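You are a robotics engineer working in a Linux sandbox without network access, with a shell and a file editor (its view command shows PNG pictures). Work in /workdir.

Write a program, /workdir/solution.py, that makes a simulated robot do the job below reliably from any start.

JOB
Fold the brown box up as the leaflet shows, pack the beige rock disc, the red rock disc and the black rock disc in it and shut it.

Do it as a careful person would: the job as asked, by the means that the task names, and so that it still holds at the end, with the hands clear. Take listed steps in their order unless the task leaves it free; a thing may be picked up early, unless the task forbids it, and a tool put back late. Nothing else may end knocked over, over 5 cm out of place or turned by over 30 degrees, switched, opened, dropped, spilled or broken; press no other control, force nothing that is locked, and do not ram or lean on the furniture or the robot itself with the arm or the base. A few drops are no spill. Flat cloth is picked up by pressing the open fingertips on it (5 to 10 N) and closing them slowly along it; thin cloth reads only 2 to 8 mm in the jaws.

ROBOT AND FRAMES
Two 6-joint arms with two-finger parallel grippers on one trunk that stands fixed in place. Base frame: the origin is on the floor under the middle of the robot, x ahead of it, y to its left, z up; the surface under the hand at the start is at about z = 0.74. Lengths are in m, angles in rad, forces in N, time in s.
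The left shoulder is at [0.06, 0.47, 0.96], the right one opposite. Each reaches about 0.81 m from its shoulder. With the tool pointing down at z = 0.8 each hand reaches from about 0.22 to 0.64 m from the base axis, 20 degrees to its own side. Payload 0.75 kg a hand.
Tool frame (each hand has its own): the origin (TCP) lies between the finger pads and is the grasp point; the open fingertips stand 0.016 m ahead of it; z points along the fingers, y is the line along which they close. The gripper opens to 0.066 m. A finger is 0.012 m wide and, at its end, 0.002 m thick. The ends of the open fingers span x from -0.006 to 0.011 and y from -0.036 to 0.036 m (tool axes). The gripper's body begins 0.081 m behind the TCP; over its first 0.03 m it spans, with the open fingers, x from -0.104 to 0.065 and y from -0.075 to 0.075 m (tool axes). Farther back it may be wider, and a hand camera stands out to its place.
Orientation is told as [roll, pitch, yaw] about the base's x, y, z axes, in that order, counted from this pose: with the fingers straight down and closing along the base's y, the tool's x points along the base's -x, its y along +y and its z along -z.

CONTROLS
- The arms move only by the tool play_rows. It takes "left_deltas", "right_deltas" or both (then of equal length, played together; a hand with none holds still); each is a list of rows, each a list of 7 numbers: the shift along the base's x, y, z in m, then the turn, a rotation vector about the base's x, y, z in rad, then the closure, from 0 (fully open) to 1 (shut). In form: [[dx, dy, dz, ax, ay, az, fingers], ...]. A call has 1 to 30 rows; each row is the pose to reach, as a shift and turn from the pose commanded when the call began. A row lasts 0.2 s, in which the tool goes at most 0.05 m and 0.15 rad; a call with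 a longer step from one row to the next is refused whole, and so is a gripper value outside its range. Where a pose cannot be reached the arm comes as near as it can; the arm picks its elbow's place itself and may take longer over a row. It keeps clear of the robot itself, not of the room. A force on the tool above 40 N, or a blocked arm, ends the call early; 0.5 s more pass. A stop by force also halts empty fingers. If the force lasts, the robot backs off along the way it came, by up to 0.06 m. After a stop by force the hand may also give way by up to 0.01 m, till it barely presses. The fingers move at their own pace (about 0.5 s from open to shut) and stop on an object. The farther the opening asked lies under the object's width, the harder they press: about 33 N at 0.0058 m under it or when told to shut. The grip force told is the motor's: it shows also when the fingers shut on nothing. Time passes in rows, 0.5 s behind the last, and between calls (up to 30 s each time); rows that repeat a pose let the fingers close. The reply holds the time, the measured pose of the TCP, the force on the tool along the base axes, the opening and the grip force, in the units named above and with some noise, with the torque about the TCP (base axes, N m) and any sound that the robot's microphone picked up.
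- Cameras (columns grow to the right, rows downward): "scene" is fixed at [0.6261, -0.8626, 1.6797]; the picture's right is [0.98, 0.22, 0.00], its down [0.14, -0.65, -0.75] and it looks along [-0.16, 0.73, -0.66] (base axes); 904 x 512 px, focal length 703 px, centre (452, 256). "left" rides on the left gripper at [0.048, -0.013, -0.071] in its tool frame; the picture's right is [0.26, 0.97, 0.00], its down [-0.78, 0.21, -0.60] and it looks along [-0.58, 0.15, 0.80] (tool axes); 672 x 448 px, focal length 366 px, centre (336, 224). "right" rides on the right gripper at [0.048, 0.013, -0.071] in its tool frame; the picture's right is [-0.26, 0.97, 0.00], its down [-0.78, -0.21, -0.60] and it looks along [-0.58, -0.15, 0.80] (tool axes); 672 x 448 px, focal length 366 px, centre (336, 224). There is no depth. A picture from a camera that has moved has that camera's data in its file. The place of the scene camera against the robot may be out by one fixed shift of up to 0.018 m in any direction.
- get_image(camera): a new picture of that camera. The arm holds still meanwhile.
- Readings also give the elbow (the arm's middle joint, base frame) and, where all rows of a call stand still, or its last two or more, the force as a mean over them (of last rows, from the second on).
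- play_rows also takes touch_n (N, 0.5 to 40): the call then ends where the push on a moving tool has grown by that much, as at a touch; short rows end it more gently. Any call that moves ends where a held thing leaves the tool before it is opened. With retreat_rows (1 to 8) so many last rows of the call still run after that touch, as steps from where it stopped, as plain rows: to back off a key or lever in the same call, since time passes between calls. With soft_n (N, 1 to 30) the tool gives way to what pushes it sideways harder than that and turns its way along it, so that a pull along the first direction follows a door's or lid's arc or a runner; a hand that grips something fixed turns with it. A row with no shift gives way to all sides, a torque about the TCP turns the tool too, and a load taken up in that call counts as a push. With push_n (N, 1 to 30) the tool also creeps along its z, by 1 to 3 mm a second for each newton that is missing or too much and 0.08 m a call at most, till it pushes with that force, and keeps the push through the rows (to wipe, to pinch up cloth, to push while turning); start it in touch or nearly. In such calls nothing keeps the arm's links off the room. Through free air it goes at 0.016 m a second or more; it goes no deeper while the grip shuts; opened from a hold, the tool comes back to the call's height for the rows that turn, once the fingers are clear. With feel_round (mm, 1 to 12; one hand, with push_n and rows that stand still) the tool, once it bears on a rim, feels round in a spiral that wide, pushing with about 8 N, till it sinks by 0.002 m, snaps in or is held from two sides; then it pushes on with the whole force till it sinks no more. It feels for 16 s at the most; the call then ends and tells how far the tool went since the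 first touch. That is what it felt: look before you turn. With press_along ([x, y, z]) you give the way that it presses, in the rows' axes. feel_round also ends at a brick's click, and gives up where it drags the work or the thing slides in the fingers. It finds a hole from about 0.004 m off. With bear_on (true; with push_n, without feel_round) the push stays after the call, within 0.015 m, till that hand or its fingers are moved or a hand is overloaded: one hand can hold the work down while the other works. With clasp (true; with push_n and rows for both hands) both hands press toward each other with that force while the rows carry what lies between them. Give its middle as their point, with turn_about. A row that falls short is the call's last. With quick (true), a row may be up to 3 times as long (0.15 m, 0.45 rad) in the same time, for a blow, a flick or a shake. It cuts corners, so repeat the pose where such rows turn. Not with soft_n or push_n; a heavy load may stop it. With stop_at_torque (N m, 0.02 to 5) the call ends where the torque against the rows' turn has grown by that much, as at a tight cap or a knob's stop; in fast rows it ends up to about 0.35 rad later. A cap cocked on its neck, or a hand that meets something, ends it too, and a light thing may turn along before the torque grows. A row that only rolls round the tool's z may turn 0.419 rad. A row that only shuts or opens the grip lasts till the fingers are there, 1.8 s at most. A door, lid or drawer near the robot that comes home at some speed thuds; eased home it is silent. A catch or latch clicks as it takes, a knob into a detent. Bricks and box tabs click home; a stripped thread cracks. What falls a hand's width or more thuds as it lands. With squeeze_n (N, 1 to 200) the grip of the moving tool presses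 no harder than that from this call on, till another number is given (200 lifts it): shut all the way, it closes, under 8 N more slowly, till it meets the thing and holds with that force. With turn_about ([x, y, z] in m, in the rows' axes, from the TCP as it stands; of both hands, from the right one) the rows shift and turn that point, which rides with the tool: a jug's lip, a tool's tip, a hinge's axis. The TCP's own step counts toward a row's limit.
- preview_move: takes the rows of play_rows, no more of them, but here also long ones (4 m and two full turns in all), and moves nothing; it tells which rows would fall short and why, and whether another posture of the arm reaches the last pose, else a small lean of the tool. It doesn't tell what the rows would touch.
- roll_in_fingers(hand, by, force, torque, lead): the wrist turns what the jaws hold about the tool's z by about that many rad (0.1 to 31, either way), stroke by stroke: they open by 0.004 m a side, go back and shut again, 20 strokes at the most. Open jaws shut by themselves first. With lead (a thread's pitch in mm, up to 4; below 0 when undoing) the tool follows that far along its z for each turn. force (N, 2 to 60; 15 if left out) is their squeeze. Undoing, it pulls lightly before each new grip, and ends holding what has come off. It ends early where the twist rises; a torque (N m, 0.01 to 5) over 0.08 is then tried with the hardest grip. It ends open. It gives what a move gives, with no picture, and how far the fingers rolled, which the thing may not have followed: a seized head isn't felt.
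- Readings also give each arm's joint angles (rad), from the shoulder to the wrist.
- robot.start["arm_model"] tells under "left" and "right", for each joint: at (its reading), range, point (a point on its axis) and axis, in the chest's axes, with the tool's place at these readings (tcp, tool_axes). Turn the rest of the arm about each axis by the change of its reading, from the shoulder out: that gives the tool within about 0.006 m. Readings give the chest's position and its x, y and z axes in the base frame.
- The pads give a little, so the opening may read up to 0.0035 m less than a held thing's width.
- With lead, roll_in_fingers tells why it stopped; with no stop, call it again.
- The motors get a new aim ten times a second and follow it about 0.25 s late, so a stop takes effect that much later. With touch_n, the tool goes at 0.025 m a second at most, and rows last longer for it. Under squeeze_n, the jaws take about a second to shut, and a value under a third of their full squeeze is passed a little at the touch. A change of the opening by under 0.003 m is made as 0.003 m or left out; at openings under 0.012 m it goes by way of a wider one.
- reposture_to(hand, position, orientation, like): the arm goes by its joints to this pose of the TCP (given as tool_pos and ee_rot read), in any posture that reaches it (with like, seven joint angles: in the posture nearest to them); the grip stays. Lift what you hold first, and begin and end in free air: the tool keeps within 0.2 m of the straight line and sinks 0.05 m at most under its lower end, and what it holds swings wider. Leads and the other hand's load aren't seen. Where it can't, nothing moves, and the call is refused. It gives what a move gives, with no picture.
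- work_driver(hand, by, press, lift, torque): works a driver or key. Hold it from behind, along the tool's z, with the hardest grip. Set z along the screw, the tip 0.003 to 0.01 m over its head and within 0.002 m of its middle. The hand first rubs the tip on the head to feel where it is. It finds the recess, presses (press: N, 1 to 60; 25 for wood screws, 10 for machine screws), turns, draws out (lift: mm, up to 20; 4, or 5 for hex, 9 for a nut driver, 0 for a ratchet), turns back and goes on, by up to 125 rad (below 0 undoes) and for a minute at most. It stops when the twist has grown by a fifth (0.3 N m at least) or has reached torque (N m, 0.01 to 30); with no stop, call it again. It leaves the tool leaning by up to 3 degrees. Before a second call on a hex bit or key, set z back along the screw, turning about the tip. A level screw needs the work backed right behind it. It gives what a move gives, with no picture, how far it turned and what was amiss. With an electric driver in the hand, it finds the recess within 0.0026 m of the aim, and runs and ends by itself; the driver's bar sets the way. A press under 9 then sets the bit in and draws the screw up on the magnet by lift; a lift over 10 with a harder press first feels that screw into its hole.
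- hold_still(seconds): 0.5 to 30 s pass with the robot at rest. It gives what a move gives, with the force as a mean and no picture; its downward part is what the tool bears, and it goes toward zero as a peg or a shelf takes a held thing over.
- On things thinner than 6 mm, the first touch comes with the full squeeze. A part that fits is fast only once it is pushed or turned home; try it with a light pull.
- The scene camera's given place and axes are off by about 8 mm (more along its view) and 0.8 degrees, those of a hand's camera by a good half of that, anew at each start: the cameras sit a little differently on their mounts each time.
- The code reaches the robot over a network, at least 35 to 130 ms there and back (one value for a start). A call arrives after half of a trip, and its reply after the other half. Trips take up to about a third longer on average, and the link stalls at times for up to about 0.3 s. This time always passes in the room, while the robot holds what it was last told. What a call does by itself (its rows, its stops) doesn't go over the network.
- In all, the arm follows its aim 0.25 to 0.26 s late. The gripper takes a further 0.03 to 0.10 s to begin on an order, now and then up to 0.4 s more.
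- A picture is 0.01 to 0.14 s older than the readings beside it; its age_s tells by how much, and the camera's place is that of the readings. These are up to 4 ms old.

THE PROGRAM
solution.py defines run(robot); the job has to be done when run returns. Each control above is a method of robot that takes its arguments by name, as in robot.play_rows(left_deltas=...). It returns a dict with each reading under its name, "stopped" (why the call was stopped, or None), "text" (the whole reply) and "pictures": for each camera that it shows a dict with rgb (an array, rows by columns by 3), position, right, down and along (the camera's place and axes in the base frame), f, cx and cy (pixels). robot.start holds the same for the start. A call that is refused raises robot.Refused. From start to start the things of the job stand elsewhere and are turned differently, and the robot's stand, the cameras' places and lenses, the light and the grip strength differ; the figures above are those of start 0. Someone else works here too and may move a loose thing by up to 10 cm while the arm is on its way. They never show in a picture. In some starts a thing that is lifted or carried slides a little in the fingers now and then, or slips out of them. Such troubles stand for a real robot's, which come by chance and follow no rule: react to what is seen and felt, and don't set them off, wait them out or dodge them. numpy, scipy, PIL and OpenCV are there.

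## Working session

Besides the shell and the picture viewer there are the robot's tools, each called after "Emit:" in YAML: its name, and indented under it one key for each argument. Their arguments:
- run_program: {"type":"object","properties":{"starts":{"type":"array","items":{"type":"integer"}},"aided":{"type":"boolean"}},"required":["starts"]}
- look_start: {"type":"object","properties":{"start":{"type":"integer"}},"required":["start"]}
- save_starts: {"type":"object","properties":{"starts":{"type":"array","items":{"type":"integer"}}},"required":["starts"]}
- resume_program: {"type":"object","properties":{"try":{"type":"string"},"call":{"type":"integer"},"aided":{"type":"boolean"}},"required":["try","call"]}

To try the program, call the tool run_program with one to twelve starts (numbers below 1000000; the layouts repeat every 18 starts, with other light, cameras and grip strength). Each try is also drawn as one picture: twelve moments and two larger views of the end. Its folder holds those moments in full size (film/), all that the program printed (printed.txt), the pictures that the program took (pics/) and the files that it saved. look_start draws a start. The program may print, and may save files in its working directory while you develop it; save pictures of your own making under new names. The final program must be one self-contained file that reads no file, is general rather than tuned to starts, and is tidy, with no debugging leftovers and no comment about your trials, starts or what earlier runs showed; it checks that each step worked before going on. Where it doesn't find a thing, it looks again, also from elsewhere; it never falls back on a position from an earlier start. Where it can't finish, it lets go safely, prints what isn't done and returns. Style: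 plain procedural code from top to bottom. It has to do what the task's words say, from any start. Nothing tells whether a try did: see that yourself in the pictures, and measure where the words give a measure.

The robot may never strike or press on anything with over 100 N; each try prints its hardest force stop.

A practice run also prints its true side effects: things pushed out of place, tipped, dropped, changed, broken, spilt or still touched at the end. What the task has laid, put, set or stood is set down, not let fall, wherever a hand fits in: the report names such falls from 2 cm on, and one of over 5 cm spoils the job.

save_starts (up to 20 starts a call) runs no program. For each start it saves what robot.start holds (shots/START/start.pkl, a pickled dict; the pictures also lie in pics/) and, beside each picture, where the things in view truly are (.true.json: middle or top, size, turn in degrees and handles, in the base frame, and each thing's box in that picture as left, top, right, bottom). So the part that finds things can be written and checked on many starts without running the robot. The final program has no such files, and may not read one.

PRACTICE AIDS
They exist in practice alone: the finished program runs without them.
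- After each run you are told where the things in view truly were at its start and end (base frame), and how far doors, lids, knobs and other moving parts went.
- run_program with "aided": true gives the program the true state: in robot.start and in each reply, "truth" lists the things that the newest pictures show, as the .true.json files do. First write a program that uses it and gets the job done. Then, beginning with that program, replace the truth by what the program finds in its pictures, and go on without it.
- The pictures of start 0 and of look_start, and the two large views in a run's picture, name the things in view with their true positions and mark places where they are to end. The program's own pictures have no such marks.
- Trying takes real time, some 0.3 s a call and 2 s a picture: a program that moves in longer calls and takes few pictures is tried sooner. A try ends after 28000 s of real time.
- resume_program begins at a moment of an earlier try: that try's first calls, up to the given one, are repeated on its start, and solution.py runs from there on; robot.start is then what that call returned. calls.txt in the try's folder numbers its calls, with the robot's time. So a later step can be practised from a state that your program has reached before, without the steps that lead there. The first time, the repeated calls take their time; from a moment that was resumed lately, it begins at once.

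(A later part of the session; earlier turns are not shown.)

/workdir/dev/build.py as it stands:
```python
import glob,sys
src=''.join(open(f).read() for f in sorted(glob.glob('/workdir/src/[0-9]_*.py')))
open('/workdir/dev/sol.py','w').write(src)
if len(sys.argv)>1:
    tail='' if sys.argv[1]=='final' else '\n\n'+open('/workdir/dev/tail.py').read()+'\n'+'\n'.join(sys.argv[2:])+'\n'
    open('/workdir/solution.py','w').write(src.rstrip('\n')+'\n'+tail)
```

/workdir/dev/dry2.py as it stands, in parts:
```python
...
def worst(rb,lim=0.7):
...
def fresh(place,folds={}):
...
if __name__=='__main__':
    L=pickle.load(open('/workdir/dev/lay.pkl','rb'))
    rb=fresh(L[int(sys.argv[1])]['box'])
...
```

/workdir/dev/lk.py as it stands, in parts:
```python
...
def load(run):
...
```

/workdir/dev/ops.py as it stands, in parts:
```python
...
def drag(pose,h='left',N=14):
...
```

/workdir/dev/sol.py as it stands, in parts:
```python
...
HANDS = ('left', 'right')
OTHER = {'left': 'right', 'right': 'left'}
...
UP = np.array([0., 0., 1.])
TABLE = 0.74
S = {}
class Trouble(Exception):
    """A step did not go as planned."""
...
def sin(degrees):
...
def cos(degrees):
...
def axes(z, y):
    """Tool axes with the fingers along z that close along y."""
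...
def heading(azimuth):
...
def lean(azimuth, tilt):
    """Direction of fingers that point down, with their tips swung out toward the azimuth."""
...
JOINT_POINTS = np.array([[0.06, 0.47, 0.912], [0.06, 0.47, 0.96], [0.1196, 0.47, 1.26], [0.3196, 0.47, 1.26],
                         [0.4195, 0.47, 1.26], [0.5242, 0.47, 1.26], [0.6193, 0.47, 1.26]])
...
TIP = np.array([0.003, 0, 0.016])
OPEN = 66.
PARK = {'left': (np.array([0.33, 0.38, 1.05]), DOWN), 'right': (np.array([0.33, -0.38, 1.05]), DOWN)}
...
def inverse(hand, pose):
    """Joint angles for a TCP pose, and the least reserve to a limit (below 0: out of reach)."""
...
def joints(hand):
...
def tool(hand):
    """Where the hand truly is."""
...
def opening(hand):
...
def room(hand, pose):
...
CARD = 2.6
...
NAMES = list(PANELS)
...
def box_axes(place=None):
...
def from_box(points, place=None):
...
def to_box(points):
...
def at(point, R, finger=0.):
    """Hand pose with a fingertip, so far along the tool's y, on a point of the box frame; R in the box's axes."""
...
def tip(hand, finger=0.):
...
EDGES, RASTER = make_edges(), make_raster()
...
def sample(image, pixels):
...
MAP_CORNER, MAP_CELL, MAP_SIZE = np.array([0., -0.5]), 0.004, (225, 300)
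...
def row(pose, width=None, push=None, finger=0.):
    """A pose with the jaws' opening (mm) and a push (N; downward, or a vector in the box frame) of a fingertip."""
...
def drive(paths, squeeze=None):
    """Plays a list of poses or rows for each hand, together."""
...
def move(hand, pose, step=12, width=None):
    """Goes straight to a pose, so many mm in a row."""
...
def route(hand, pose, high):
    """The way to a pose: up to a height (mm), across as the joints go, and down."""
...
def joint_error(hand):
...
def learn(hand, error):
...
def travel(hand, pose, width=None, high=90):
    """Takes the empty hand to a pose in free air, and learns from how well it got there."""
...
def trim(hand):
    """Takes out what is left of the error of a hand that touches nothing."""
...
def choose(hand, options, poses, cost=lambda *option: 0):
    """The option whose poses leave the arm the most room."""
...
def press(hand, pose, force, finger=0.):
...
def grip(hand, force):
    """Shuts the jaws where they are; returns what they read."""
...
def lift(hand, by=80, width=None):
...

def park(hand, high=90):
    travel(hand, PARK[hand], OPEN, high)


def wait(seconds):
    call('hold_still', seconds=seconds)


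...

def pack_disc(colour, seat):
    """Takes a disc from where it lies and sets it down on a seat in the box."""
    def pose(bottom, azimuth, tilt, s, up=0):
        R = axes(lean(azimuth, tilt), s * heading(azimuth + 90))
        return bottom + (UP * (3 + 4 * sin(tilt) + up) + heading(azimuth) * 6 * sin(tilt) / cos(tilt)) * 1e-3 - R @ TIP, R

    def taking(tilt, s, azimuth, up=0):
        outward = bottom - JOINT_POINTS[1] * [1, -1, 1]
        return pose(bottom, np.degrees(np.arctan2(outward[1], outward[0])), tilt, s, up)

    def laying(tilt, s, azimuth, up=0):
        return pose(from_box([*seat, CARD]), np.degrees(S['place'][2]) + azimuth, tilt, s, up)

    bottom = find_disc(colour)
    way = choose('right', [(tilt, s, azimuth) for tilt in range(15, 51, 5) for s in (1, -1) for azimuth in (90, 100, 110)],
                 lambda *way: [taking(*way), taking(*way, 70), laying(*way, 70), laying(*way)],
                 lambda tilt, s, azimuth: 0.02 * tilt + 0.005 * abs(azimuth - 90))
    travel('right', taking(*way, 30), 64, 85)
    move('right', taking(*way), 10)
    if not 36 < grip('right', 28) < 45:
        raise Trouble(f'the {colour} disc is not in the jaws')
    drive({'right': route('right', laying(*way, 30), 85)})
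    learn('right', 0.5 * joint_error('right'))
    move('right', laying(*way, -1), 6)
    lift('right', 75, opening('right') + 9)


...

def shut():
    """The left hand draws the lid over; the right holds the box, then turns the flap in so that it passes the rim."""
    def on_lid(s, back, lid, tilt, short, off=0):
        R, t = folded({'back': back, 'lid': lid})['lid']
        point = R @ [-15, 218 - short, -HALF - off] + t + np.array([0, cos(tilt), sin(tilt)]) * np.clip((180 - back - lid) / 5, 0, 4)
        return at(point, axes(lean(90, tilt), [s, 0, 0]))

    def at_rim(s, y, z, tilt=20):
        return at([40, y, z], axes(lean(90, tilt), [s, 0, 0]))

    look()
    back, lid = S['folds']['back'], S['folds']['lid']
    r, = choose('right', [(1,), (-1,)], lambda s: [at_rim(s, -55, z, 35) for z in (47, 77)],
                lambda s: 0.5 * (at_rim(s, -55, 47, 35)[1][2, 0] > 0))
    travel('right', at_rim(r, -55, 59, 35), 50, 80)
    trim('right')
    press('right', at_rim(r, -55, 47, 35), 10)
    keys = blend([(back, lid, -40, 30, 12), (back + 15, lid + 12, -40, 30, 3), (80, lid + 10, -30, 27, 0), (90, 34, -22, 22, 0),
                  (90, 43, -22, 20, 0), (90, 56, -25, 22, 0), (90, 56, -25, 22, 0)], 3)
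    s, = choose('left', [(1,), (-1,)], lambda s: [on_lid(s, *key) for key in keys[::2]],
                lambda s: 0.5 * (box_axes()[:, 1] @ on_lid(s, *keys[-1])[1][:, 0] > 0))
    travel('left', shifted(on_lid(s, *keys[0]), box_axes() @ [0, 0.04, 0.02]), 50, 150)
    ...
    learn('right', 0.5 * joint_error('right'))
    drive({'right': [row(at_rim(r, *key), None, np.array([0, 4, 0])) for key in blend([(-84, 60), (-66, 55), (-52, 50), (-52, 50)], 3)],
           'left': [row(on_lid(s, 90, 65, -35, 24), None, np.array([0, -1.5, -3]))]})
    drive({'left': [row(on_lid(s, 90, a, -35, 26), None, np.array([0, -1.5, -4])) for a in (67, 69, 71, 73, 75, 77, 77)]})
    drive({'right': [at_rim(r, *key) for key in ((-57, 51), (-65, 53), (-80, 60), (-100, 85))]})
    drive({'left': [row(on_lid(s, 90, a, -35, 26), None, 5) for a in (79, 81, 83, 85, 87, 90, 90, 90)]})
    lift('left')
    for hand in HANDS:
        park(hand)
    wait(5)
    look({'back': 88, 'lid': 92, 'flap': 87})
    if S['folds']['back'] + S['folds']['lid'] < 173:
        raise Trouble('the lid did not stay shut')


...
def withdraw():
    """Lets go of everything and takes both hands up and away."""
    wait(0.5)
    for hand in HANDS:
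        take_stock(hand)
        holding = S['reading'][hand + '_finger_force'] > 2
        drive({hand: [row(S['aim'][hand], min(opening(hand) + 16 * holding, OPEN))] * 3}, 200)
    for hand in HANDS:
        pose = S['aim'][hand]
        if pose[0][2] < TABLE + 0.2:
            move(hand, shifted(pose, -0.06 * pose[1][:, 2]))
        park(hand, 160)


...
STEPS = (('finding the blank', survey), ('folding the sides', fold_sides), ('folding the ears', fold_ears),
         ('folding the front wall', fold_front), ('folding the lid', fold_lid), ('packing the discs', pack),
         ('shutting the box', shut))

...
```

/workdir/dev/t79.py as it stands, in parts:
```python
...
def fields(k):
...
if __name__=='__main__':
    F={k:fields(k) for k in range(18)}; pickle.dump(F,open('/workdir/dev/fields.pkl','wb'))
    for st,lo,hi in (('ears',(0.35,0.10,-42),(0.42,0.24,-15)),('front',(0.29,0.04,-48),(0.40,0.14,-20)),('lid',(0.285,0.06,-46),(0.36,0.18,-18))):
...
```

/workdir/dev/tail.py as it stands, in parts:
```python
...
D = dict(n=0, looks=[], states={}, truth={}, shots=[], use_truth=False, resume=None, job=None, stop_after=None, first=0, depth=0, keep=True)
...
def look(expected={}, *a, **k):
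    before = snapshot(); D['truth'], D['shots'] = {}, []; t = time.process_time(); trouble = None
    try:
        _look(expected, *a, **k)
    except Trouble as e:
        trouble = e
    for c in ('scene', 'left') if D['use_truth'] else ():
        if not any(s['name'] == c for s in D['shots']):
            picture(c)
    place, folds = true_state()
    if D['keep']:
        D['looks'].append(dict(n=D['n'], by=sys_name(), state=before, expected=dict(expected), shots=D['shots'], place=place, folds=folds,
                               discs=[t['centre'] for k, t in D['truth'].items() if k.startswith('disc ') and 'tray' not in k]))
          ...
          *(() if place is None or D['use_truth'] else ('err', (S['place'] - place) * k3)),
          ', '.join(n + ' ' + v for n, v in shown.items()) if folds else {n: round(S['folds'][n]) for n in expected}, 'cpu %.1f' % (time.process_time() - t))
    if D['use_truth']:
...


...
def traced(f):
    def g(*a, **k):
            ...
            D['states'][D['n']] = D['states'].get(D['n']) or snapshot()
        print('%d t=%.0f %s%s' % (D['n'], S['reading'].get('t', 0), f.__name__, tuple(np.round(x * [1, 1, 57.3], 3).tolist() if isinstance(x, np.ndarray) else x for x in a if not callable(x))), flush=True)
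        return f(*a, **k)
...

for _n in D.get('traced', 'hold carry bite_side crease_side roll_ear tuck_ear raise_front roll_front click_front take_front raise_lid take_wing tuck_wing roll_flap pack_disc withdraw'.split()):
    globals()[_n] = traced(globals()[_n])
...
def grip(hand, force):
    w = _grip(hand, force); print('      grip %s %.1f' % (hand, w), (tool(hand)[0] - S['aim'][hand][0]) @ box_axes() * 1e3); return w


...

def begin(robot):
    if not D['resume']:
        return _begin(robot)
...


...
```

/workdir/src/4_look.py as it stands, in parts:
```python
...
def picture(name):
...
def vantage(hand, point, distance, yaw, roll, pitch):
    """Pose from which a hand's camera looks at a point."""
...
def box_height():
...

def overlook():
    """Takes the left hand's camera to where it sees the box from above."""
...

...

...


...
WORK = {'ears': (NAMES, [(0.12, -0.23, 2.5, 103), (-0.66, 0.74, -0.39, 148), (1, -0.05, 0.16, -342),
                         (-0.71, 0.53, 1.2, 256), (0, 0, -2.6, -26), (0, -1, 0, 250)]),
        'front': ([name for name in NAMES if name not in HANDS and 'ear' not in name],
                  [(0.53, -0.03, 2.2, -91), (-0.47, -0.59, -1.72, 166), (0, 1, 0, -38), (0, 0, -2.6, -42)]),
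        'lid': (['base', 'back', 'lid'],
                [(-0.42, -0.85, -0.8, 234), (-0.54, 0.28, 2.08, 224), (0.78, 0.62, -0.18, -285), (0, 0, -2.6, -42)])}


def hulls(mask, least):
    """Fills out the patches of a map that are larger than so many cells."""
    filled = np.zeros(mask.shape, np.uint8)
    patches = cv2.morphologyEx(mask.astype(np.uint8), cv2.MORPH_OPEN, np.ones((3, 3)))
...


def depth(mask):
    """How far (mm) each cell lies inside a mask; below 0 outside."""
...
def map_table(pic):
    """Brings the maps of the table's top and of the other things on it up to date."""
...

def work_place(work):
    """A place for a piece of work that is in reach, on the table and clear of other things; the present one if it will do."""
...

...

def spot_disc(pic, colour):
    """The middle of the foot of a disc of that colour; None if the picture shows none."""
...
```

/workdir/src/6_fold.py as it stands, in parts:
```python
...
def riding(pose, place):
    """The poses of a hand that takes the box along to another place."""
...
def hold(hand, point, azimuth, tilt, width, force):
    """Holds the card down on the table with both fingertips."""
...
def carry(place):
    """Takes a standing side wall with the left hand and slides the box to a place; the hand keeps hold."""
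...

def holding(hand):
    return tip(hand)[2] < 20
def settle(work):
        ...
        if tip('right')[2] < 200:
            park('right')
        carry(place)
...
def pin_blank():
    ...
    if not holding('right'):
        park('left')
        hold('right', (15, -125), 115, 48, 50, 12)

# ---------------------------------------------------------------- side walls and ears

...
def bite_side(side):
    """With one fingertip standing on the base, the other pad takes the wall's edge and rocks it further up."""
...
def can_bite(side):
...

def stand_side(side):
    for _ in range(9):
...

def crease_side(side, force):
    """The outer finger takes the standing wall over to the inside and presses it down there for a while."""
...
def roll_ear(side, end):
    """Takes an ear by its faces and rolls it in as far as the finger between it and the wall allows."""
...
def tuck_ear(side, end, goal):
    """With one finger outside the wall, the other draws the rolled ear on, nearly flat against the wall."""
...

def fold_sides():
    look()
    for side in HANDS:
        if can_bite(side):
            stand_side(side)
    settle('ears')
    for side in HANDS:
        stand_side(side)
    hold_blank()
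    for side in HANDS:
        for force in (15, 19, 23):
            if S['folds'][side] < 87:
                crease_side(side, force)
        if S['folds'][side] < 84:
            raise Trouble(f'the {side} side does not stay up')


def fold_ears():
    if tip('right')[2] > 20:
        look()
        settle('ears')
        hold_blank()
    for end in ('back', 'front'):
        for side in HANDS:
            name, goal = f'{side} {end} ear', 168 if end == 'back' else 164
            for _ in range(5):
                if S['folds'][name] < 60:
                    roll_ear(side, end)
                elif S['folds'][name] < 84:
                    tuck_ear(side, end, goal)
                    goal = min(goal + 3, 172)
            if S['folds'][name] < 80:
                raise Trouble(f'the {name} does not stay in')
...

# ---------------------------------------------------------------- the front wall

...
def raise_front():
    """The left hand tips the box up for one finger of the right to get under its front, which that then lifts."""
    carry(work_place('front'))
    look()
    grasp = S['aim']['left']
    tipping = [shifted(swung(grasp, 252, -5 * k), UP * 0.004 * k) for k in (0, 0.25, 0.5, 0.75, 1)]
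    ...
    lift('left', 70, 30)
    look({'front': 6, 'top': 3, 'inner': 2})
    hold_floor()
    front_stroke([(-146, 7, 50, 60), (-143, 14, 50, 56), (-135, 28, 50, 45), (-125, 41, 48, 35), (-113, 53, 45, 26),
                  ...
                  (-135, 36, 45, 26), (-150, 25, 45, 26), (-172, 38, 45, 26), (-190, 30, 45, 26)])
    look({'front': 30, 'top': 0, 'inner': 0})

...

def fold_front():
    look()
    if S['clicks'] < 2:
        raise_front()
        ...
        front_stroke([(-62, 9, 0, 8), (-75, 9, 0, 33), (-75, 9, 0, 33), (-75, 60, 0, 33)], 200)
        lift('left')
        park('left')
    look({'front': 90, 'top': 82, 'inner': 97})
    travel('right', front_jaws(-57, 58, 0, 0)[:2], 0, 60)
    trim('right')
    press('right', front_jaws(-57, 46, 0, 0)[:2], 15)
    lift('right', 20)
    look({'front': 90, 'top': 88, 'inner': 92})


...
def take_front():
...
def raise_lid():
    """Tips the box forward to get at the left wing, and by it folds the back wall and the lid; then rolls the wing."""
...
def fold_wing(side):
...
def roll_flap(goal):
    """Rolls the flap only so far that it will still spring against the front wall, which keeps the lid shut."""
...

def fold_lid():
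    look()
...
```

```bash
cd /workdir && python3 - <<'E'
p='/workdir/src/4_look.py'; s=open(p).read()
a=s.index('def work_place('); b=s.index('def spot_disc(')
s=s[:a]+'''def spare(work, places):
    """By how many mm places for a piece of work are in reach, on the table and clear of other things."""
    def least(field, names):
        x, y = EDGES[np.isin(EDGES[:, 0], [NAMES.index(name) for name in names])][::2, 1:3].T * 1e-3
        c, s = np.cos(places[:, 2:]), np.sin(places[:, 2:])
        spots = np.dstack([places[:, :1] + c * x - s * y, places[:, 1:2] + s * x + c * y])
        return sample(field, (spots - MAP_CORNER)[..., ::-1] / MAP_CELL).min(1)

    (flat, bounds), places = WORK[work], np.atleast_2d(places)
    reach = (np.c_[places * PLACE_UNITS, np.ones(len(places))] @ np.transpose(bounds)).min(1)
    return np.min([reach, least(depth(S['top']), ['base']) + 25, -least(depth(S['things']), flat) - 3], 0)


def work_place(work):
    """The best place for a piece of work; the present one if it will do."""
    map_table(picture('scene'))
    places = np.vstack([S['place'], np.mgrid[290:411:5, 45:236:5, -40:-17:2].reshape(3, -1).T / PLACE_UNITS])
    margin, way = spare(work, places), np.linalg.norm((places - places[0]) * [1e3, 1e3, 150], axis=1)
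    return places[np.argmax(np.minimum(margin, 24) - 0.02 * way + 14 * (way == 0))]


'''+s[b:]
s=s.replace('''

def hulls(mask''','''PLACE_UNITS = np.array([1e3, 1e3, 180 / np.pi])


def hulls(mask''',1).replace("(0.78, 0.62, -0.18, -285), (0, 0, -2.6, -42)])}\nPLACE","(0.78, 0.62, -0.18, -285), (0, 0, -2.6, -42)])}\nPLACE")
open(p,'w').write(s)

p='/workdir/src/6_fold.py'; s=open(p).read()
a=s.index('def holding('); b=s.index('# ---------------------------------------------------------------- side walls and ears')
s=s[:a]+'''def drag(place):
    """Slides the flat blank toward a place, with the left hand's fingertips pressed on its base."""
    def pose(azimuth, tilt, s, up=0):
        return at([0, 30, CARD + up], axes(lean(azimuth, tilt), s * heading(azimuth + 90)))

    way = choose('left', [(azimuth, tilt, s) for azimuth in range(0, 360, 45) for tilt in (0, 20) for s in (1, -1)],
                 lambda *way: [pose(*way, 50)] + riding(pose(*way), place)[::3], lambda azimuth, tilt, s: 0.02 * tilt)
    travel('left', pose(*way, 12), OPEN)
    trim('left')
    press('left', pose(*way), 14)
    drive({'left': [row(stop, None, 14) for stop in riding(pose(*way), place)]})
    S['place'] = place


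def holding(hand):
    return tip(hand)[2] < 20


def settle(work):
    """Brings the box to where the arms can do a piece of work."""
    for _ in range(3):
        place = work_place(work)
        if np.allclose(place, S['place']):
            return
        clear('right')
        if max(S['folds'][side] for side in HANDS) > 50:
            carry(place)
            lift('left', 70, 30)
        else:
            drag(place)
            lift('left', 70)
        look()


def pin_blank():
    """Sees to it that the right hand holds the blank where the left can work on it."""
    if not holding('right') or spare('ears', S['place'])[0] < 0:
        settle('ears')
    if not holding('right'):
        clear('left')
        hold('right', (15, -125), 115, 48, 50, 12)


'''+s[b:]
a=s.index('def stand_side('); b=s.index('def crease_side(')
s=s[:a]+'''def stand_side(side, pinned):
    for _ in range(9):
        if S['folds'][side] > 58:
            return
        if pinned:
            pin_blank()
        bite_side(side)
    raise Trouble(f'the {side} side does not come up')


'''+s[b:]
a=s.index('def fold_sides('); b=s.index('# ---------------------------------------------------------------- the front wall')
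s=s[:a]+'''def fold_sides():
    look({side: S['folds'][side] for side in HANDS})
    first = max(HANDS, key=lambda side: (S['folds'][side] > 58, can_bite(side)))
    stand_side(first, not can_bite(first))
    stand_side(OTHER[first], True)
    for side in HANDS:
        for force in (15, 19, 23):
            if S['folds'][side] < 87:
                pin_blank()
                crease_side(side, force)
        if S['folds'][side] < 84:
            raise Trouble(f'the {side} side does not stay up')


def fold_ears():
    for end in ('back', 'front'):
        for side in HANDS:
            name, goal = f'{side} {end} ear', 168 if end == 'back' else 164
            for _ in range(5):
                if S['folds'][name] < 84:
                    pin_blank()
                if S['folds'][name] < 60:
                    roll_ear(side, end)
                elif S['folds'][name] < 84:
                    tuck_ear(side, end, goal)
                    goal = min(goal + 3, 172)
            if S['folds'][name] < 80:
                raise Trouble(f'the {name} does not stay in')
    lift('right')


'''+s[b:]
s=s.replace('''    carry(work_place('front'))
    look()
''','''    carry(work_place('front'))
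    look(free=False)
''')
s=s.replace("look({'front': 30, 'top': 0, 'inner': 0})","look({'front': 30}, free=False)")
s=s.replace("    look({'front': 6, 'top': 3, 'inner': 2})\n","    look()\n")
s=s.replace('''def fold_front():
    look()
    if S['clicks'] < 2:''','''def fold_front():
    if S['clicks'] < 2:''')
s=s.replace('''    look({'front': 90, 'top': 82, 'inner': 97})
    travel(''','''    S['folds'].update(front=89, top=84, inner=96)
    look(free=False)
    travel(''').replace('''    lift('right', 20)
    look({'front': 90, 'top': 88, 'inner': 92})
''','''    lift('right', 20)
''')
a=s.index('def fold_lid(')
s=s[:a]+'''def fold_back():
    if S['folds']['left wing'] < 84:
        settle('front')
        take_front()
        if S['folds']['back'] + S['folds']['lid'] < 25:
            raise_lid()
        else:
            drive({'right': [row(S['aim']['right'], None, force) for force in (5, 10)]})
        fold_wing('left')
        lift('right', 70, 30)
        look()


def fold_lid():
    settle('lid')
    clear('left')
    hold('right', (30, 4), 112, 31, 64, 20)
    fold_wing('right')
    for goal in (130, 135, 140):
        if S['folds']['flap'] < 52:
            roll_flap(goal)
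    if S['folds']['flap'] < 52:
        raise Trouble('the flap does not stay bent')
    lift('right')
    clear('left')


'''
open(p,'w').write(s)

p='/workdir/src/5_move.py'; s=open(p).read()
a=s.index('def park('); b=s.index('def wait(')
s=s[:a]+'''def park(hand):
    """Takes an empty hand away from the box."""
    if S['aim'][hand][0][2] < TABLE + 0.05:
        lift(hand)
    if np.linalg.norm(S['aim'][hand][0] - PARK[hand][0]) > 0.03 or hand in S['adrift']:
        travel(hand, PARK[hand], OPEN, box_height() + 45)


'''+s[b:]
open(p,'w').write(s)
for p in ('/workdir/src/6_fold.py',):
    s=open(p).read().replace("clear('right')","park('right')").replace("clear('left')","park('left')").replace("        lift('left')\n        park('left')","        park('left')"); open(p,'w').write(s)

p='/workdir/src/7_pack.py'; s=open(p).read()
a=s.index('def pack_disc('); b=s.index('def shut(')
s=s[:a]+'''SEATS = np.array([(-48, 22), (48, 22), (0, 12), (-55, -12), (55, -12), (0, -15)])


def on_disc(foot, azimuth, tilt, s, up=0):
    """Pose in which the jaws take a disc low down by its rim, or so many mm above that."""
    R = axes(lean(azimuth, tilt), s * heading(azimuth + 90))
    return foot + (UP * (3 + 4 * sin(tilt) + up) + heading(azimuth) * 6 * sin(tilt) / cos(tilt)) * 1e-3 - R @ TIP, R


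def in_box(foot):
    return (abs(to_box(foot)[:2]) < [96, 61]).all()


def find_disc(colour):
    """Looks for a disc with the scene camera, then from above the box and the table."""
    foot = spot_disc(picture('scene'), colour)
    for point in (from_box([0, 0, 0]), [0.5, -0.1, TABLE], [0.35, -0.1, TABLE], [0.55, 0.1, TABLE]):
        if foot is None:
            def pose(yaw, pitch):
                return vantage('right', point, 0.3, yaw, 0, pitch)

            travel('right', pose(*choose('right', [(yaw, pitch) for yaw in (0.6, 1, 1.4) for pitch in (-0.2, 0, 0.2)],
                                         lambda *way: [pose(*way)], lambda yaw, pitch: -pitch)), OPEN, 150)
            foot = spot_disc(picture('right'), colour)
    if foot is None:
        raise Trouble(f'the {colour} disc is not to be seen')
    return foot


def pack_disc(colour, foot):
    """Takes a disc from where it lies and sets it down in the box; returns where, or None if that came to nothing."""
    def taking(tilt, s, azimuth, up=0):
        outward = foot - JOINT_POINTS[1] * [1, -1, 1]
        return on_disc(foot, np.degrees(np.arctan2(outward[1], outward[0])), tilt, s, up)

    def laying(tilt, s, azimuth, up=0):
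        return on_disc(from_box([*seat, CARD]), np.degrees(S['place'][2]) + azimuth, tilt, s, up)

    seat = max(SEATS, key=lambda seat: min([np.linalg.norm(seat - other) for other in S['packed'].values()] + [48]))
    way = choose('right', [(tilt, s, azimuth) for tilt in range(15, 51, 5) for s in (1, -1) for azimuth in (90, 100, 110)],
                 lambda *way: [taking(*way), taking(*way, 70), laying(*way, 70), laying(*way)],
                 lambda tilt, s, azimuth: 0.02 * tilt + 0.005 * abs(azimuth - 90))
    travel('right', taking(*way, 45), 64, 85)
    seen = spot_disc(picture('right'), colour)
    if seen is None or np.linalg.norm(seen - foot) > 0.025:
        park('right')
        return None
    foot = seen
    move('right', taking(*way, 25))
    move('right', taking(*way), 10)
    if 36 < grip('right', 28) < 45:
        drive({'right': route('right', laying(*way, 55), 80)})
        learn('right', 0.5 * joint_error('right'))
    if 36 < opening('right') < 45:
        look(free=False)
        move('right', laying(*way, 55))
        move('right', laying(*way, -1), 7)
    held = 36 < opening('right') < 45
    lift('right', 75, min(opening('right') + 9, OPEN))
    if held:
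        return seat
    park('right')


def pack():
    for colour in ('beige', 'red', 'black'):
        for _ in range(4):
            if colour in S['packed']:
                break
            foot = find_disc(colour)
            seat = to_box(foot)[:2] if in_box(foot) else pack_disc(colour, foot)
            if seat is not None:
                S['packed'][colour] = seat
        if colour not in S['packed']:
            raise Trouble(f'the {colour} disc cannot be packed')
    scene = picture('scene')
    for colour in list(S['packed']):
        foot = spot_disc(scene, colour)
        if foot is not None and not in_box(foot):
            del S['packed'][colour]
            raise Trouble(f'the {colour} disc lies outside the box')


'''+s[b:]
s=s.replace('''    look()
    back, lid = S['folds']['back'], S['folds']['lid']
''','''    look()
    settle('lid')
    back, lid = S['folds']['back'], S['folds']['lid']
''')
s=s.replace("        park(hand, 160)\n","        park(hand)\n")
s=s.replace("('folding the lid', fold_lid), ('packing the discs', pack),\n         ('shutting the box', shut))","('folding the back wall', fold_back),\n         ('folding the wings and the flap', fold_lid), ('packing the discs', pack), ('shutting the box', shut))")
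s=s.replace('''            try:
                step()
''','''            try:
                if index and S['tries']:
                    look()
                step()
''')
open(p,'w').write(s)
E
python3 dev/build.py; grep -n "clear(\|park(.*," src/*.py
cat > dev/dry3.py <<'E'
from dry2 import *
import sol
F=pickle.load(open('/workdir/dev/fields.pkl','rb')); L=pickle.load(open('/workdir/dev/lay.pkl','rb'))
def look(expected={},free=True):
    S['folds'].update(expected)
    if free and OVER: sol.overlook()
sol.look=look; sol.picture=lambda n:None; sol.map_table=lambda p:None
def spot(pic,c): 
    return None if c in S['packed'] else np.r_[L[K]['discs'][('beige','red','black').index(c)][:2],0.744]
sol.spot_disc=spot
OVER='over' in sys.argv
for K in [int(a) for a in sys.argv[1:] if a.isdigit()] or range(18):
    rb=fresh(L[K]['box']); S['top']=(F[K][0]>0).astype('u1'); S['things']=(F[K][1]<0).astype('u1'); print(K,end=' '); out=[]
    for title,step in STEPS[1:]:
        S['thingr']=40 if step is pack else 8.5
        try: step()
        except Trouble as e: out.append('    TROUBLE %s %s'%(title,e)); break
        finally: out+=['    %s %s'%(k,v) for k,v in worst(rb,0.3).items()]; rb.log=[]
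        if step in(fold_ears,fold_front,fold_lid): print(S['place']*PLACE_UNITS,end=' ')
    print('sim',round(rb.t),'calls',rb.n); print('\n'.join(out),end='\n'*bool(out))
E
cd dev; time python3 dry3.py
```

```text
src/7_pack.py:177:    S.clear()
0 [380. 170. -34.] [325.  60. -26.] [325.  60. -26.] sim 619 calls 221
1 [380. 155. -34.] [325.  60. -26.] [325.  60. -26.] sim 625 calls 220
    ('left', 'bite_side/stand_side') [0.12 1.47 3.1  8.07 2.49]
2 [380. 170. -34.] [325.  60. -26.] [325.  60. -26.] sim 619 calls 221
3 [380. 155. -34.] [325.  60. -26.] [325.  60. -26.] sim 625 calls 220
    ('left', 'bite_side/stand_side') [0.12 1.47 3.1  1.27 2.49]
4 [380. 155. -34.] [325.  60. -26.] [325.  60. -26.] sim 618 calls 220
    ('left', 'carry/settle') [ 0.    9.1   7.14 17.16 13.42]
    ('left', 'settle/pin_blank') [ 0.   10.17  7.25 22.11 15.91]
5 [380. 155. -34.] [325.  60. -26.] [325.  60. -26.] sim 626 calls 221
    ('left', 'bite_side/stand_side') [0.12 1.47 3.1  2.79 2.49]
6 [385. 215. -30.] [365.  60. -36.] [335. 105. -24.] sim 636 calls 227
7 [380. 155. -34.] [325.  60. -26.] [325.  60. -26.] sim 625 calls 220
    ('left', 'bite_side/stand_side') [0.12 1.47 3.1  3.44 2.49]
8 [380. 160. -34.] [325.  60. -26.] [325.  60. -26.] sim 615 calls 220
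9 [380. 155. -34.] [325.  60. -26.] [325.  60. -26.] sim 620 calls 220
    ('left', 'carry/settle') [ 0.    8.72  7.14 14.93 13.03]
    ('left', 'settle/pin_blank') [ 0.   10.17  7.25 22.11 15.91]
10 [380. 155. -34.] [325.  60. -26.] [325.  60. -26.] sim 629 calls 222
    ('left', 'bite_side/stand_side') [0.12 1.47 3.1  0.93 2.49]
11 [380. 155. -34.] [325.  60. -26.] [325.  60. -26.] sim 627 calls 221
    ('left', 'bite_side/stand_side') [0.12 1.47 3.1  4.4  2.49]
12 [380. 155. -34.] [325.  60. -26.] [325.  60. -26.] sim 627 calls 221
    ('left', 'bite_side/stand_side') [0.12 1.47 3.1  1.22 2.49]
13 [380. 155. -32.] [325.  60. -26.] [325.  60. -26.] sim 623 calls 220
    ('left', 'bite_side/stand_side') [0.11 0.94 2.89 1.59 2.87]
14 [380. 155. -34.] [325.  60. -26.] [325.  60. -26.] sim 619 calls 220
    ('left', 'bite_side/stand_side') [0.12 1.47 3.1  2.1  2.49]
15 [380. 170. -34.] [325.  60. -26.] [325.  60. -26.] sim 628 calls 222
16 [380. 155. -34.] [325.  60. -26.] [325.  60. -26.] sim 628 calls 222
    ('left', 'bite_side/stand_side') [0.12 1.47 3.1  1.47 2.49]
17 [380. 155. -34.] [325.  60. -26.] [325.  60. -26.] sim 627 calls 222
    ('left', 'bite_side/stand_side') [0.12 1.47 3.1  1.18 2.49]
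real	1m39.490s
user	1m31.534s
sys	0m9.370s
```

```bash
cd /workdir && sed -i 's/(-0.71, 0.53, 1.2, 256)/(-0.71, 0.53, 1.2, 238)/' src/4_look.py && python3 dev/build.py && cd dev && (python3 dry3.py 0 1 2 4 6 8 9 12 17 > a.log & python3 dry3.py over 0 6 17 > b.log; wait; cat a.log b.log)
```

```text
0 [380. 175. -30.] [325.  60. -26.] [325.  60. -26.] sim 614 calls 220
1 [380. 175. -30.] [325.  60. -26.] [325.  60. -26.] sim 621 calls 220
2 [380. 180. -30.] [325.  60. -26.] [325.  60. -26.] sim 615 calls 220
4 [380. 160. -24.] [325.  60. -26.] [325.  60. -26.] sim 616 calls 220
6 [385. 215. -30.] [365.  60. -36.] [335. 105. -24.] sim 636 calls 227
8 [380. 175. -30.] [325.  60. -26.] [325.  60. -26.] sim 613 calls 220
9 [380. 160. -24.] [325.  60. -26.] [325.  60. -26.] sim 620 calls 221
12 [380. 170. -28.] [325.  60. -26.] [325.  60. -26.] sim 626 calls 221
17 [380. 165. -26.] [325.  60. -26.] [325.  60. -26.] sim 622 calls 222
0 Traceback (most recent call last):
  File "/workdir/dev/dry3.py", line 16, in <module>
    try: step()
         ~~~~^^
  File "/workdir/dev/sol.py", line 1134, in fold_sides
    look({side: S['folds'][side] for side in HANDS})
    ~~~~^^^^^^^^^^^^^^^^^^^^^^^^^^^^^^^^^^^^^^^^^^^^
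  File "/workdir/dev/dry3.py", line 6, in look
    if free and OVER: sol.overlook()
                      ~~~~~~~~~~~~^^
  File "/workdir/dev/sol.py", line 611, in overlook
    way = choose('left', [(yaw, pitch) for yaw in np.arange(-3, 3, 0.4) for pitch in (0.2, 0.43)], lambda *way: [pose(*way)],
                 lambda *way: 0.3 * abs(inverse('left', pose(*way))[0] - joints('left')).max())
  File "/workdir/dev/sol.py", line 852, in choose
    least = min(min(room(hand, pose) for pose in path), 1) - 2 * (abs(np.diff(q, axis=0)).max() > 2)
                                                                  ~~~~~~~~~~~~~~~~~~~~~~~~~~~^^
    return umr_maximum(a, axis, None, out, keepdims, initial, where)
ValueError: zero-size array to reduction operation maximum which has no identity
```

```bash
cd /workdir && sed -i 's/(abs(np.diff(q, axis=0)).max() > 2)/(abs(np.diff(q, axis=0)) > 2).any()/' src/5_move.py && python3 - <<'E'
p='/workdir/dev/tail.py'; s=open(p).read()
s=s.replace("'hold carry bite_side","'overlook drag hold carry bite_side")
s=s.replace('''def begin(robot):
    if not D['resume']''','''_spot, _measure = spot_disc, measure


def spot_disc(pic, colour):
    foot = _spot(pic, colour); T = [np.array(t['centre']) for k, t in D['truth'].items() if k.startswith('disc ') and 'tray' not in k and 'leaflet' not in k]
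    print('      spot', colour, pic['name'], None if foot is None else (foot * 1e3, to_box(foot), min(((foot - t)[:2] * 1e3 for t in T[::-1]), key=np.linalg.norm, default=None)))
    return foot


def measure(pics, place, expected):
    out = _measure(pics, place, expected); D.setdefault('fits', []).append(round(float(out[0]), 2)); return out


def begin(robot):
    if not D['resume']''')
s=s.replace("'cpu %.1f' % (time.process_time() - t))","'cpu %.1f' % (time.process_time() - t), *[f for f in [D.pop('fits', [1])] if min(f) < 0.9])")
s=s.replace("print('      grip %s %.1f' % (hand, w), (tool(hand)[0] - S['aim'][hand][0]) @ box_axes() * 1e3)","print('      grip %s %.1f' % (hand, w), (tool(hand)[0] - S['aim'][hand][0]) @ box_axes() * 1e3)")
open(p,'w').write(s)
E
python3 dev/build.py && cd dev && python3 dry3.py over 0 6 17; cd ..; python3 dev/build.py dev
```

```text
0 [380. 175. -30.] [325.  60. -26.] [325.  60. -26.] sim 706 calls 254
    ('left', 'travel/overlook') [ 4.12  7.15  8.78 31.5   0.07]
    ('right', 'travel/shut') [ 6.16  0.52  7.91  8.45 -0.65]
6 [385. 215. -30.] [365.  60. -36.] [335. 105. -24.] sim 654 calls 239
    TROUBLE shutting the box the left arm has no room to work here
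17 [380. 165. -26.] [325.  60. -26.] [325.  60. -26.] sim 689 calls 251
```

```bash
cd /workdir && python3 - <<'E'
p='/workdir/src/4_look.py'; s=open(p).read()
a=s.index('def overlook('); b=s.index('def look(')
s=s[:a]+'''def overlook(hand, point, distance):
    """Takes a hand's camera to where it sees a point from above, if there is a way."""
    poses = [vantage(hand, point, distance, yaw, 0, pitch) for yaw in np.arange(-3, 3, 0.4) for pitch in (0, 0.2, 0.43)]
    for pose in sorted(poses, key=lambda pose: abs(inverse(hand, pose)[0] - joints(hand)).max() + pose[1][2, 2]):
        if room(hand, pose) > 1 and min(room(hand, p) for p in route(hand, pose, box_height() + 40)) > 0.3:
            return travel(hand, pose, OPEN, box_height() + 40)


'''+s[b:]
s=s.replace('''            overlook()
''','''            overlook('left', from_box([0, 0.7 * max(box_height() - 50, 0), 0]), 0.22 + 0.0008 * box_height())
''')
open(p,'w').write(s)
p='/workdir/src/7_pack.py'; s=open(p).read()
a=s.index('            def pose(yaw, pitch):'); b=s.index("            foot = spot_disc(picture('right'), colour)")
s=s[:a]+"            overlook('right', np.array(point), 0.3)\n"+s[b:]
s=s.replace('''    settle('lid')
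    back, lid''','''    settle('lid')
    park('left')
    back, lid''')
open(p,'w').write(s)
E
sed -i "s/sol.overlook()/sol.overlook('left', from_box([0, 0.7 * max(box_height() - 50, 0), 0]), 0.22 + 0.0008 * box_height())/" dev/dry3.py
sed -i "s/tuple(np.round(x \* \[1, 1, 57.3\], 3).tolist() if isinstance(x, np.ndarray) else x/tuple(np.round(x * [1, 1, 57.3 if f.__name__ in ('carry', 'drag') else 1], 3).tolist() if isinstance(x, np.ndarray) else x/" dev/tail.py
python3 dev/build.py && cd dev && python3 dry3.py over 0 6; cd ..; python3 dev/build.py dev
```

```text
0 [380. 175. -30.] [325.  60. -26.] [325.  60. -26.] sim 706 calls 253
6 [385. 215. -30.] [365.  60. -36.] [335. 105. -24.] sim 704 calls 257
```

Emit:
run_program:
  starts: [0,9]
  aided: true

```text
start 0: the program ran to its end; ended at 773 s after 359 calls; force stops 0; side effects: none; picture: runs/082_start0/film.png
truly, at the start (base frame, m): brown box middle [0.317, 0.175, 0.741], turned -45.0 degrees; rock disc middle [0.455, -0.065, 0.753], turned -164.0 degrees; brown box inside top [0.319, 0.176, 0.743], turned -45.0 degrees; rock disc middle [0.496, -0.134, 0.753], turned -149.0 degrees; rock disc middle [0.537, -0.202, 0.753], turned -134.0 degrees; brown box right front ear middle [0.341, 0.031, 0.741], turned to -0.0 degrees (shut 90.0, open 0.0); disc tray middle [0.496, -0.134, 0.744], turned -149.0 degrees; brown box right side middle [0.402, 0.092, 0.741], turned to 0.0 degrees (shut 90.0, open 0.0); brown box inner wall middle [0.224, 0.08, 0.741], turned to 0.0 degrees (shut 90.0, open 0.0); brown box wall top middle [0.241, 0.098, 0.741], turned to -0.0 degrees (shut 90.0, open 0.0); brown box front wall middle [0.259, 0.115, 0.741], turned to -0.0 degrees (shut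 90.0, open 0.0); brown box back wall middle [0.376, 0.234, 0.741], turned to -0.0 degrees (shut 90.0, open 0.0); brown box left side middle [0.233, 0.258, 0.741], turned to 0.0 degrees (shut 90.0, open 0.0); brown box right back ear middle [0.459, 0.15, 0.741], turned to 0.0 degrees (shut 90.0, open 0.0); brown box left front ear middle [0.174, 0.197, 0.741], turned to -0.0 degrees (shut 90.0, open 0.0); brown box left back ear middle [0.292, 0.316, 0.741], turned to 0.0 degrees (shut 90.0, open 0.0)
truly, at the end (base frame, m): brown box middle [0.337, 0.073, 0.742], turned -24.0 degrees; rock disc middle [0.455, -0.065, 0.753], turned -164.0 degrees; brown box inside top [0.338, 0.074, 0.743], turned -24.0 degrees; rock disc middle [0.496, -0.134, 0.753], turned -149.0 degrees; rock disc middle [0.537, -0.202, 0.753], turned -134.0 degrees; brown box left lid wing middle [0.307, 0.267, 0.742], turned to 0.0 degrees (shut 90.0, open 0.0); brown box lid flap middle [0.435, 0.287, 0.742], turned to 0.1 degrees (shut 90.0, open 0.0); brown box lid middle [0.404, 0.22, 0.742], turned to 0.0 degrees (shut 90.0, open 0.0); brown box left back ear middle [0.296, 0.156, 0.763], turned to 89.1 degrees (shut 90.0, open 0.0); brown box back wall middle [0.372, 0.149, 0.741], turned to -0.0 degrees (shut 90.0, open 0.0); brown box left side middle [0.25, 0.113, 0.763], turned to 90.8 degrees (shut 90.0, open 0.0); brown box right lid wing middle [0.503, 0.177, 0.742], turned to 0.4 degrees (shut 90.0, open 0.0); brown box right back ear middle [0.428, 0.098, 0.763], turned to 85.1 degrees (shut 90.0, open 0.0); disc tray middle [0.496, -0.134, 0.744], turned -149.0 degrees; disc box leaflet middle [0.697, 0.435, 0.873], turned -51.0 degrees
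truly, parts that move: brown box right front ear turns from 90 (shut) to 0 (open) degrees: -0 at the start, -50.1 to 140.9 on the way, 87.8 at the end; brown box right side turns from 90 (shut) to 0 (open) degrees: 0 at the start, 0 to 154.6 on the way, 90.8 at the end; brown box inner wall turns from 90 (shut) to 0 (open) degrees: 0 at the start, 0 to 112.5 on the way, 65.8 at the end; brown box wall top turns from 90 (shut) to 0 (open) degrees: -0 at the start, -0.2 to 98.4 on the way, 34.6 at the end; brown box front wall turns from 90 (shut) to 0 (open) degrees: -0 at the start, -3.5 to 90.7 on the way, 51.9 at the end; brown box back wall turns from 90 (shut) to 0 (open) degrees: -0 at the start, -0.3 to 1.3 on the way, -0 at the end; brown box left side turns from 90 (shut) to 0 (open) degrees: 0 at the start, 0 to 154.5 on the way, 90.8 at the end; brown box right back ear turns from 90 (shut) to 0 (open) degrees: 0 at the start, -50.6 to 152 on the way, 85.1 at the end
nt()
231 t=469 carry([0.325, 0.06, -26.002],)
      grip left 1.8 [0.3 1.1 0.3]
    237 look moved [1.  1.  0.5] err [-3.  -0.  -0.3]  cpu 0.5
    247 look moved [-1.2  4.  -0.3] err [-3.8  3.4 -0.4] inner 1(+18), front 2, left 92 cpu 1.2
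247 t=496 hold('left', (-10, 24), -80, 25, 34, 14)
    257 look moved [ 1.3 -3.2  0.1] err [-3.  -0.2 -0.4] left back ear 90, left 90, front 30 cpu 1.5
257 t=526 roll_front()
      >> 259 play_rows stopped in row 30 (right hand): the held thing left the tool; the commanded pose is now the measured one []
Trouble while folding the front wall: the inner wall did not come down
262 t=552 withdraw()
    275 look moved [1.1 1.  0.3] err [-2.9 -0.4 -0.3]  cpu 2.0
275 t=570 fold_front()
275 t=570 raise_front()
276 t=570 carry([0.327, 0.063, -25.36],)
      grip left 1.8 [ 0.4 -0.4 -0.7]
    282 look moved [ 0.5 -0.2  0. ] err [-2.7 -0.   0.1] inner 107(-108), top 70(-70), front 90(-34), right front ear 90(-3), right 91, left front ear 90(-5) cpu 0.5
291 t=597 overlook('left', [0.336, 0.081, 0.74], np.float64(0.2830248297284491))
    294 look moved [1.  0.9 0.6] err [-2.7 -0.3 -0.1] front 89(-33), top 70(-70), inner 105(-76), left front ear 90(-6) cpu 5.9 [0.84, 0.83, 0.84, 0.87, 0.86, 0.86]
294 t=602 hold('left', (-10, 24), -80, 25, 34, 14)
    303 look moved [0.3 0.5 0. ] err [-2.4  0.1 -0. ] inner 105(-75), front 89(-34), top 70(-70) cpu 0.7
303 t=632 roll_front()
Trouble while folding the front wall: the inner wall did not come down
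308 t=656 withdraw()
    317 look moved [5.9 7.4 1.7] err [-3.1 -1.3 -0.2]  cpu 1.7
317 t=671 fold_front()
317 t=671 raise_front()
318 t=671 carry([0.325, 0.06, -26.002],)
      grip left 1.8 [-1.6 -0.3  0.6]
    324 look moved [2.9 1.8 1.1] err [-2.9 -0.4 -0. ] inner 64(-55), front 52, top 35(-35), right front ear 88, left front ear 88(-4) cpu 1.3 [0.9, 0.9, 0.89]
    332 look moved [-2.4  1.6 -0.6] err [-2.9 -0.2 -0.1] top 35(-34), inner 64(+34) cpu 1.0
332 t=699 hold('left', (-10, 24), -80, 25, 34, 14)
    342 look moved [ 1.  -1.2 -0.2] err [-2.9 -0.4 -0.3] top 35(-34), inner 64(+34) cpu 2.0 [0.87, 0.88, 0.9]
342 t=727 roll_front()
      >> 347 play_rows stopped in row 2 (right hand): the held thing left the tool; the commanded pose is now the measured one []
Trouble while folding the front wall: the inner wall did not come down
348 t=754 withdraw()
Not done: folding the front wall, folding the back wall, folding the wings and the flap, packing the discs, shutting the box
END calls 359 t 772.5

start 9: the program ran to its end; ended at 1038 s after 497 calls; force stops 0; side effects: none; picture: runs/082_start9/film.png
truly, at the start (base frame, m): brown box middle [0.294, 0.091, 0.741], turned -36.0 degrees; rock disc middle [0.619, -0.18, 0.753], turned 59.0 degrees; brown box inside top [0.295, 0.093, 0.743], turned -36.0 degrees; rock disc middle [0.542, -0.157, 0.753], turned 74.0 degrees; rock disc middle [0.465, -0.135, 0.753], turned 89.0 degrees; brown box back wall middle [0.343, 0.159, 0.741], turned to -0.0 degrees (shut 90.0, open 0.0); brown box lid middle [0.389, 0.222, 0.741], turned to -0.0 degrees (shut 90.0, open 0.0); brown box right back ear middle [0.438, 0.089, 0.741], turned to 0.0 degrees (shut 90.0, open 0.0); brown box right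 side middle [0.389, 0.022, 0.741], turned to 0.0 degrees (shut 90.0, open 0.0); brown box left back ear middle [0.247, 0.228, 0.741], turned to 0.0 degrees (shut 90.0, open 0.0); brown box left side middle [0.198, 0.161, 0.741], turned to 0.0 degrees (shut 90.0, open 0.0); brown box front wall middle [0.245, 0.024, 0.741], turned to -0.0 degrees (shut 90.0, open 0.0); brown box right lid wing middle [0.477, 0.16, 0.741], turned to 0.0 degrees (shut 90.0, open 0.0); brown box left lid wing middle [0.303, 0.287, 0.741], turned to 0.0 degrees (shut 90.0, open 0.0); brown box wall top middle [0.23, 0.004, 0.741], turned to -0.0 degrees (shut 90.0, open 0.0); brown box right front ear middle [0.339, -0.047, 0.741], turned to -0.0 degrees (shut 90.0, open 0.0)
truly, at the end (base frame, m): brown box inside top [0.317, 0.09, 0.743], turned -26.0 degrees; brown box left back ear middle [0.278, 0.173, 0.763], turned to 89.4 degrees (shut 90.0, open 0.0); brown box left lid wing middle [0.236, 0.134, 0.766], turned to 89.8 degrees (shut 90.0, open 0.0); brown box lid middle [0.32, 0.095, 0.782], turned to 95.3 degrees (shut 90.0, open 0.0); brown box left side middle [0.23, 0.131, 0.763], turned to 90.3 degrees (shut 90.0, open 0.0); brown box back wall middle [0.344, 0.145, 0.763], turned to 87.2 degrees (shut 90.0, open 0.0); brown box wall top middle [0.291, 0.036, 0.784], turned to 94.9 degrees (shut 90.0, open 0.0); brown box lid flap middle [0.295, 0.044, 0.762], turned to 84.2 degrees (shut 90.0, open 0.0); brown box inner wall middle [0.293, 0.04, 0.763], turned to 84.1 degrees (shut 90.0, open 0.0); brown box front wall middle [0.289, 0.033, 0.763], turned to 89.4 degrees (shut 90.0, open 0.0); brown box right lid wing middle [0.402, 0.053, 0.766], turned to 88.6 degrees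 (shut 90.0, open 0.0); brown box right side middle [0.403, 0.046, 0.763], turned to 90.0 degrees (shut 90.0, open 0.0); disc tray middle [0.542, -0.157, 0.744], turned 74.0 degrees
truly, parts that move: brown box back wall turns from 90 (shut) to 0 (open) degrees: -0 at the start, -0.4 to 90.6 on the way, 87.2 at the end; brown box lid turns from 90 (shut) to 0 (open) degrees: -0 at the start, -0 to 95.3 on the way, 95.3 at the end; brown box right back ear turns from 90 (shut) to 0 (open) degrees: 0 at the start, -71 to 151.5 on the way, 89.4 at the end; brown box right side turns from 90 (shut) to 0 (open) degrees: 0 at the start, 0 to 160.6 on the way, 90 at the end; brown box left back ear turns from 90 (shut) to 0 (open) degrees: 0 at the start, -37.6 to 152.3 on the way, 89.4 at the end; brown box left side turns from 90 (shut) to 0 (open) degrees: 0 at the start, 0 to 150.5 on the way, 90.3 at the end; brown box front wall turns from 90 (shut) to 0 (open) degrees: -0 at the start, -2.8 to 90.9 on the way, 89.4 at the end; brown box right lid wing turns from 90 (shut) to 0 (open) degrees: 0 at the start, 0 to 117.9 on the way, 88.6 at the end
2],)
      grip left 1.8 [ 0.  -0.3  0.7]
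    397 look moved [ 1.2 -2.  -0.6] err [-3.1 -0.  -0.1] top 94(-11), inner 86(+9) cpu 0.4
399 t=852 hold('right', (30, 4), 112, 31, 64, 20)
404 t=861 take_wing('right',)
      grip left 2.0 [-1.   0.2 -1.6]
    416 look moved [-0.  -1.2  0.2] err [-3.2 -0.   0.3] inner 86(+9), top 94(-11), back 41, right wing 60 cpu 1.1
416 t=886 tuck_wing('right', 168)
    424 look moved [-1.  -0.6  0.4] err [-3.2  0.2  0.4] inner 84(+10), top 95(-12), back 39, right wing 90 cpu 0.6
424 t=903 roll_flap(130,)
      grip left 1.8 [-1.4  0.6 -2.5]
    431 look moved [-0.4 -0.3 -0.1] err [-3.6 -0.1  0.4] inner 84(+10), top 95(-12), flap 62, back 19, lid 22 cpu 1.2
433 t=927 pack()
      spot beige scene (array([ 615.7, -179.1,  744. ]), array([ 389. , -110.1,    4. ]), array([-3.3,  0.9]))
434 t=927 pack_disc('beige', [0.616, -0.179, 0.744])
      spot beige right (array([ 617., -178.,  744.]), array([ 389.6, -108.6,    4. ]), array([-2.,  2.]))
      grip right 40.5 [ 0.7 -1.1 -1.3]
    442 look moved [-0.   0.2 -0.1] err [-3.6  0.3  0.1] top 95(-12) cpu 0.4
      spot red scene (array([ 539., -157.,  744.]), array([ 310.6, -124. ,    4. ]), array([-3.,  0.]))
446 t=946 pack_disc('red', [0.539, -0.157, 0.744])
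      spot red right (array([ 539., -155.,  744.]), array([ 309.7, -122.2,    4. ]), array([-3.,  2.]))
      grip right 40.5 [-1.7 -1.5 -2.4]
    454 look moved [-0.9  0.5 -0.1] err [-3.7  0.6  0.2] top 95(-12) cpu 0.4
      spot black scene (array([ 463.4, -136. ,  744. ]), array([ 234.8, -137.9,    4. ]), array([-1.6, -1. ]))
458 t=964 pack_disc('black', [0.463, -0.136, 0.744])
      spot black right (array([ 463., -134.,  744.]), array([ 233.6, -136.3,    4. ]), array([-2.,  1.]))
      grip right 40.5 [-0.8 -1.7 -2.7]
    466 look moved [-0.2  0.1 -0.1] err [-3.7  0.7  0.1] top 95(-12) cpu 0.4
      spot beige scene (array([267.8, 136.7, 744. ]), array([-61.1,  20. ,   4. ]), array([-8.2,  3.7]))
      spot red scene None
      spot black scene (array([318.2, 103.6, 744. ]), array([-1.2, 12.6,  4. ]), array([-2.8, -1.4]))
470 t=981 shut()
    472 look moved [ 0.3  0.1 -0. ] err [-3.6  0.6  0. ] top 95(-12) cpu 0.4
494 t=1032 overlook('left', [0.336, 0.136, 0.74], np.float64(0.3160996579177295))
    497 look moved [-0.9 -2.3  0.4] err [-3.7  0.9  0.1] back 87, lid 95(-6), right back ear 89(+3), top 95(-13), flap 84(-36), left back ear 89(-3), inner 84(+10) cpu 2.9
The box is folded, packed and shut.
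END calls 497 t 1037.2
```

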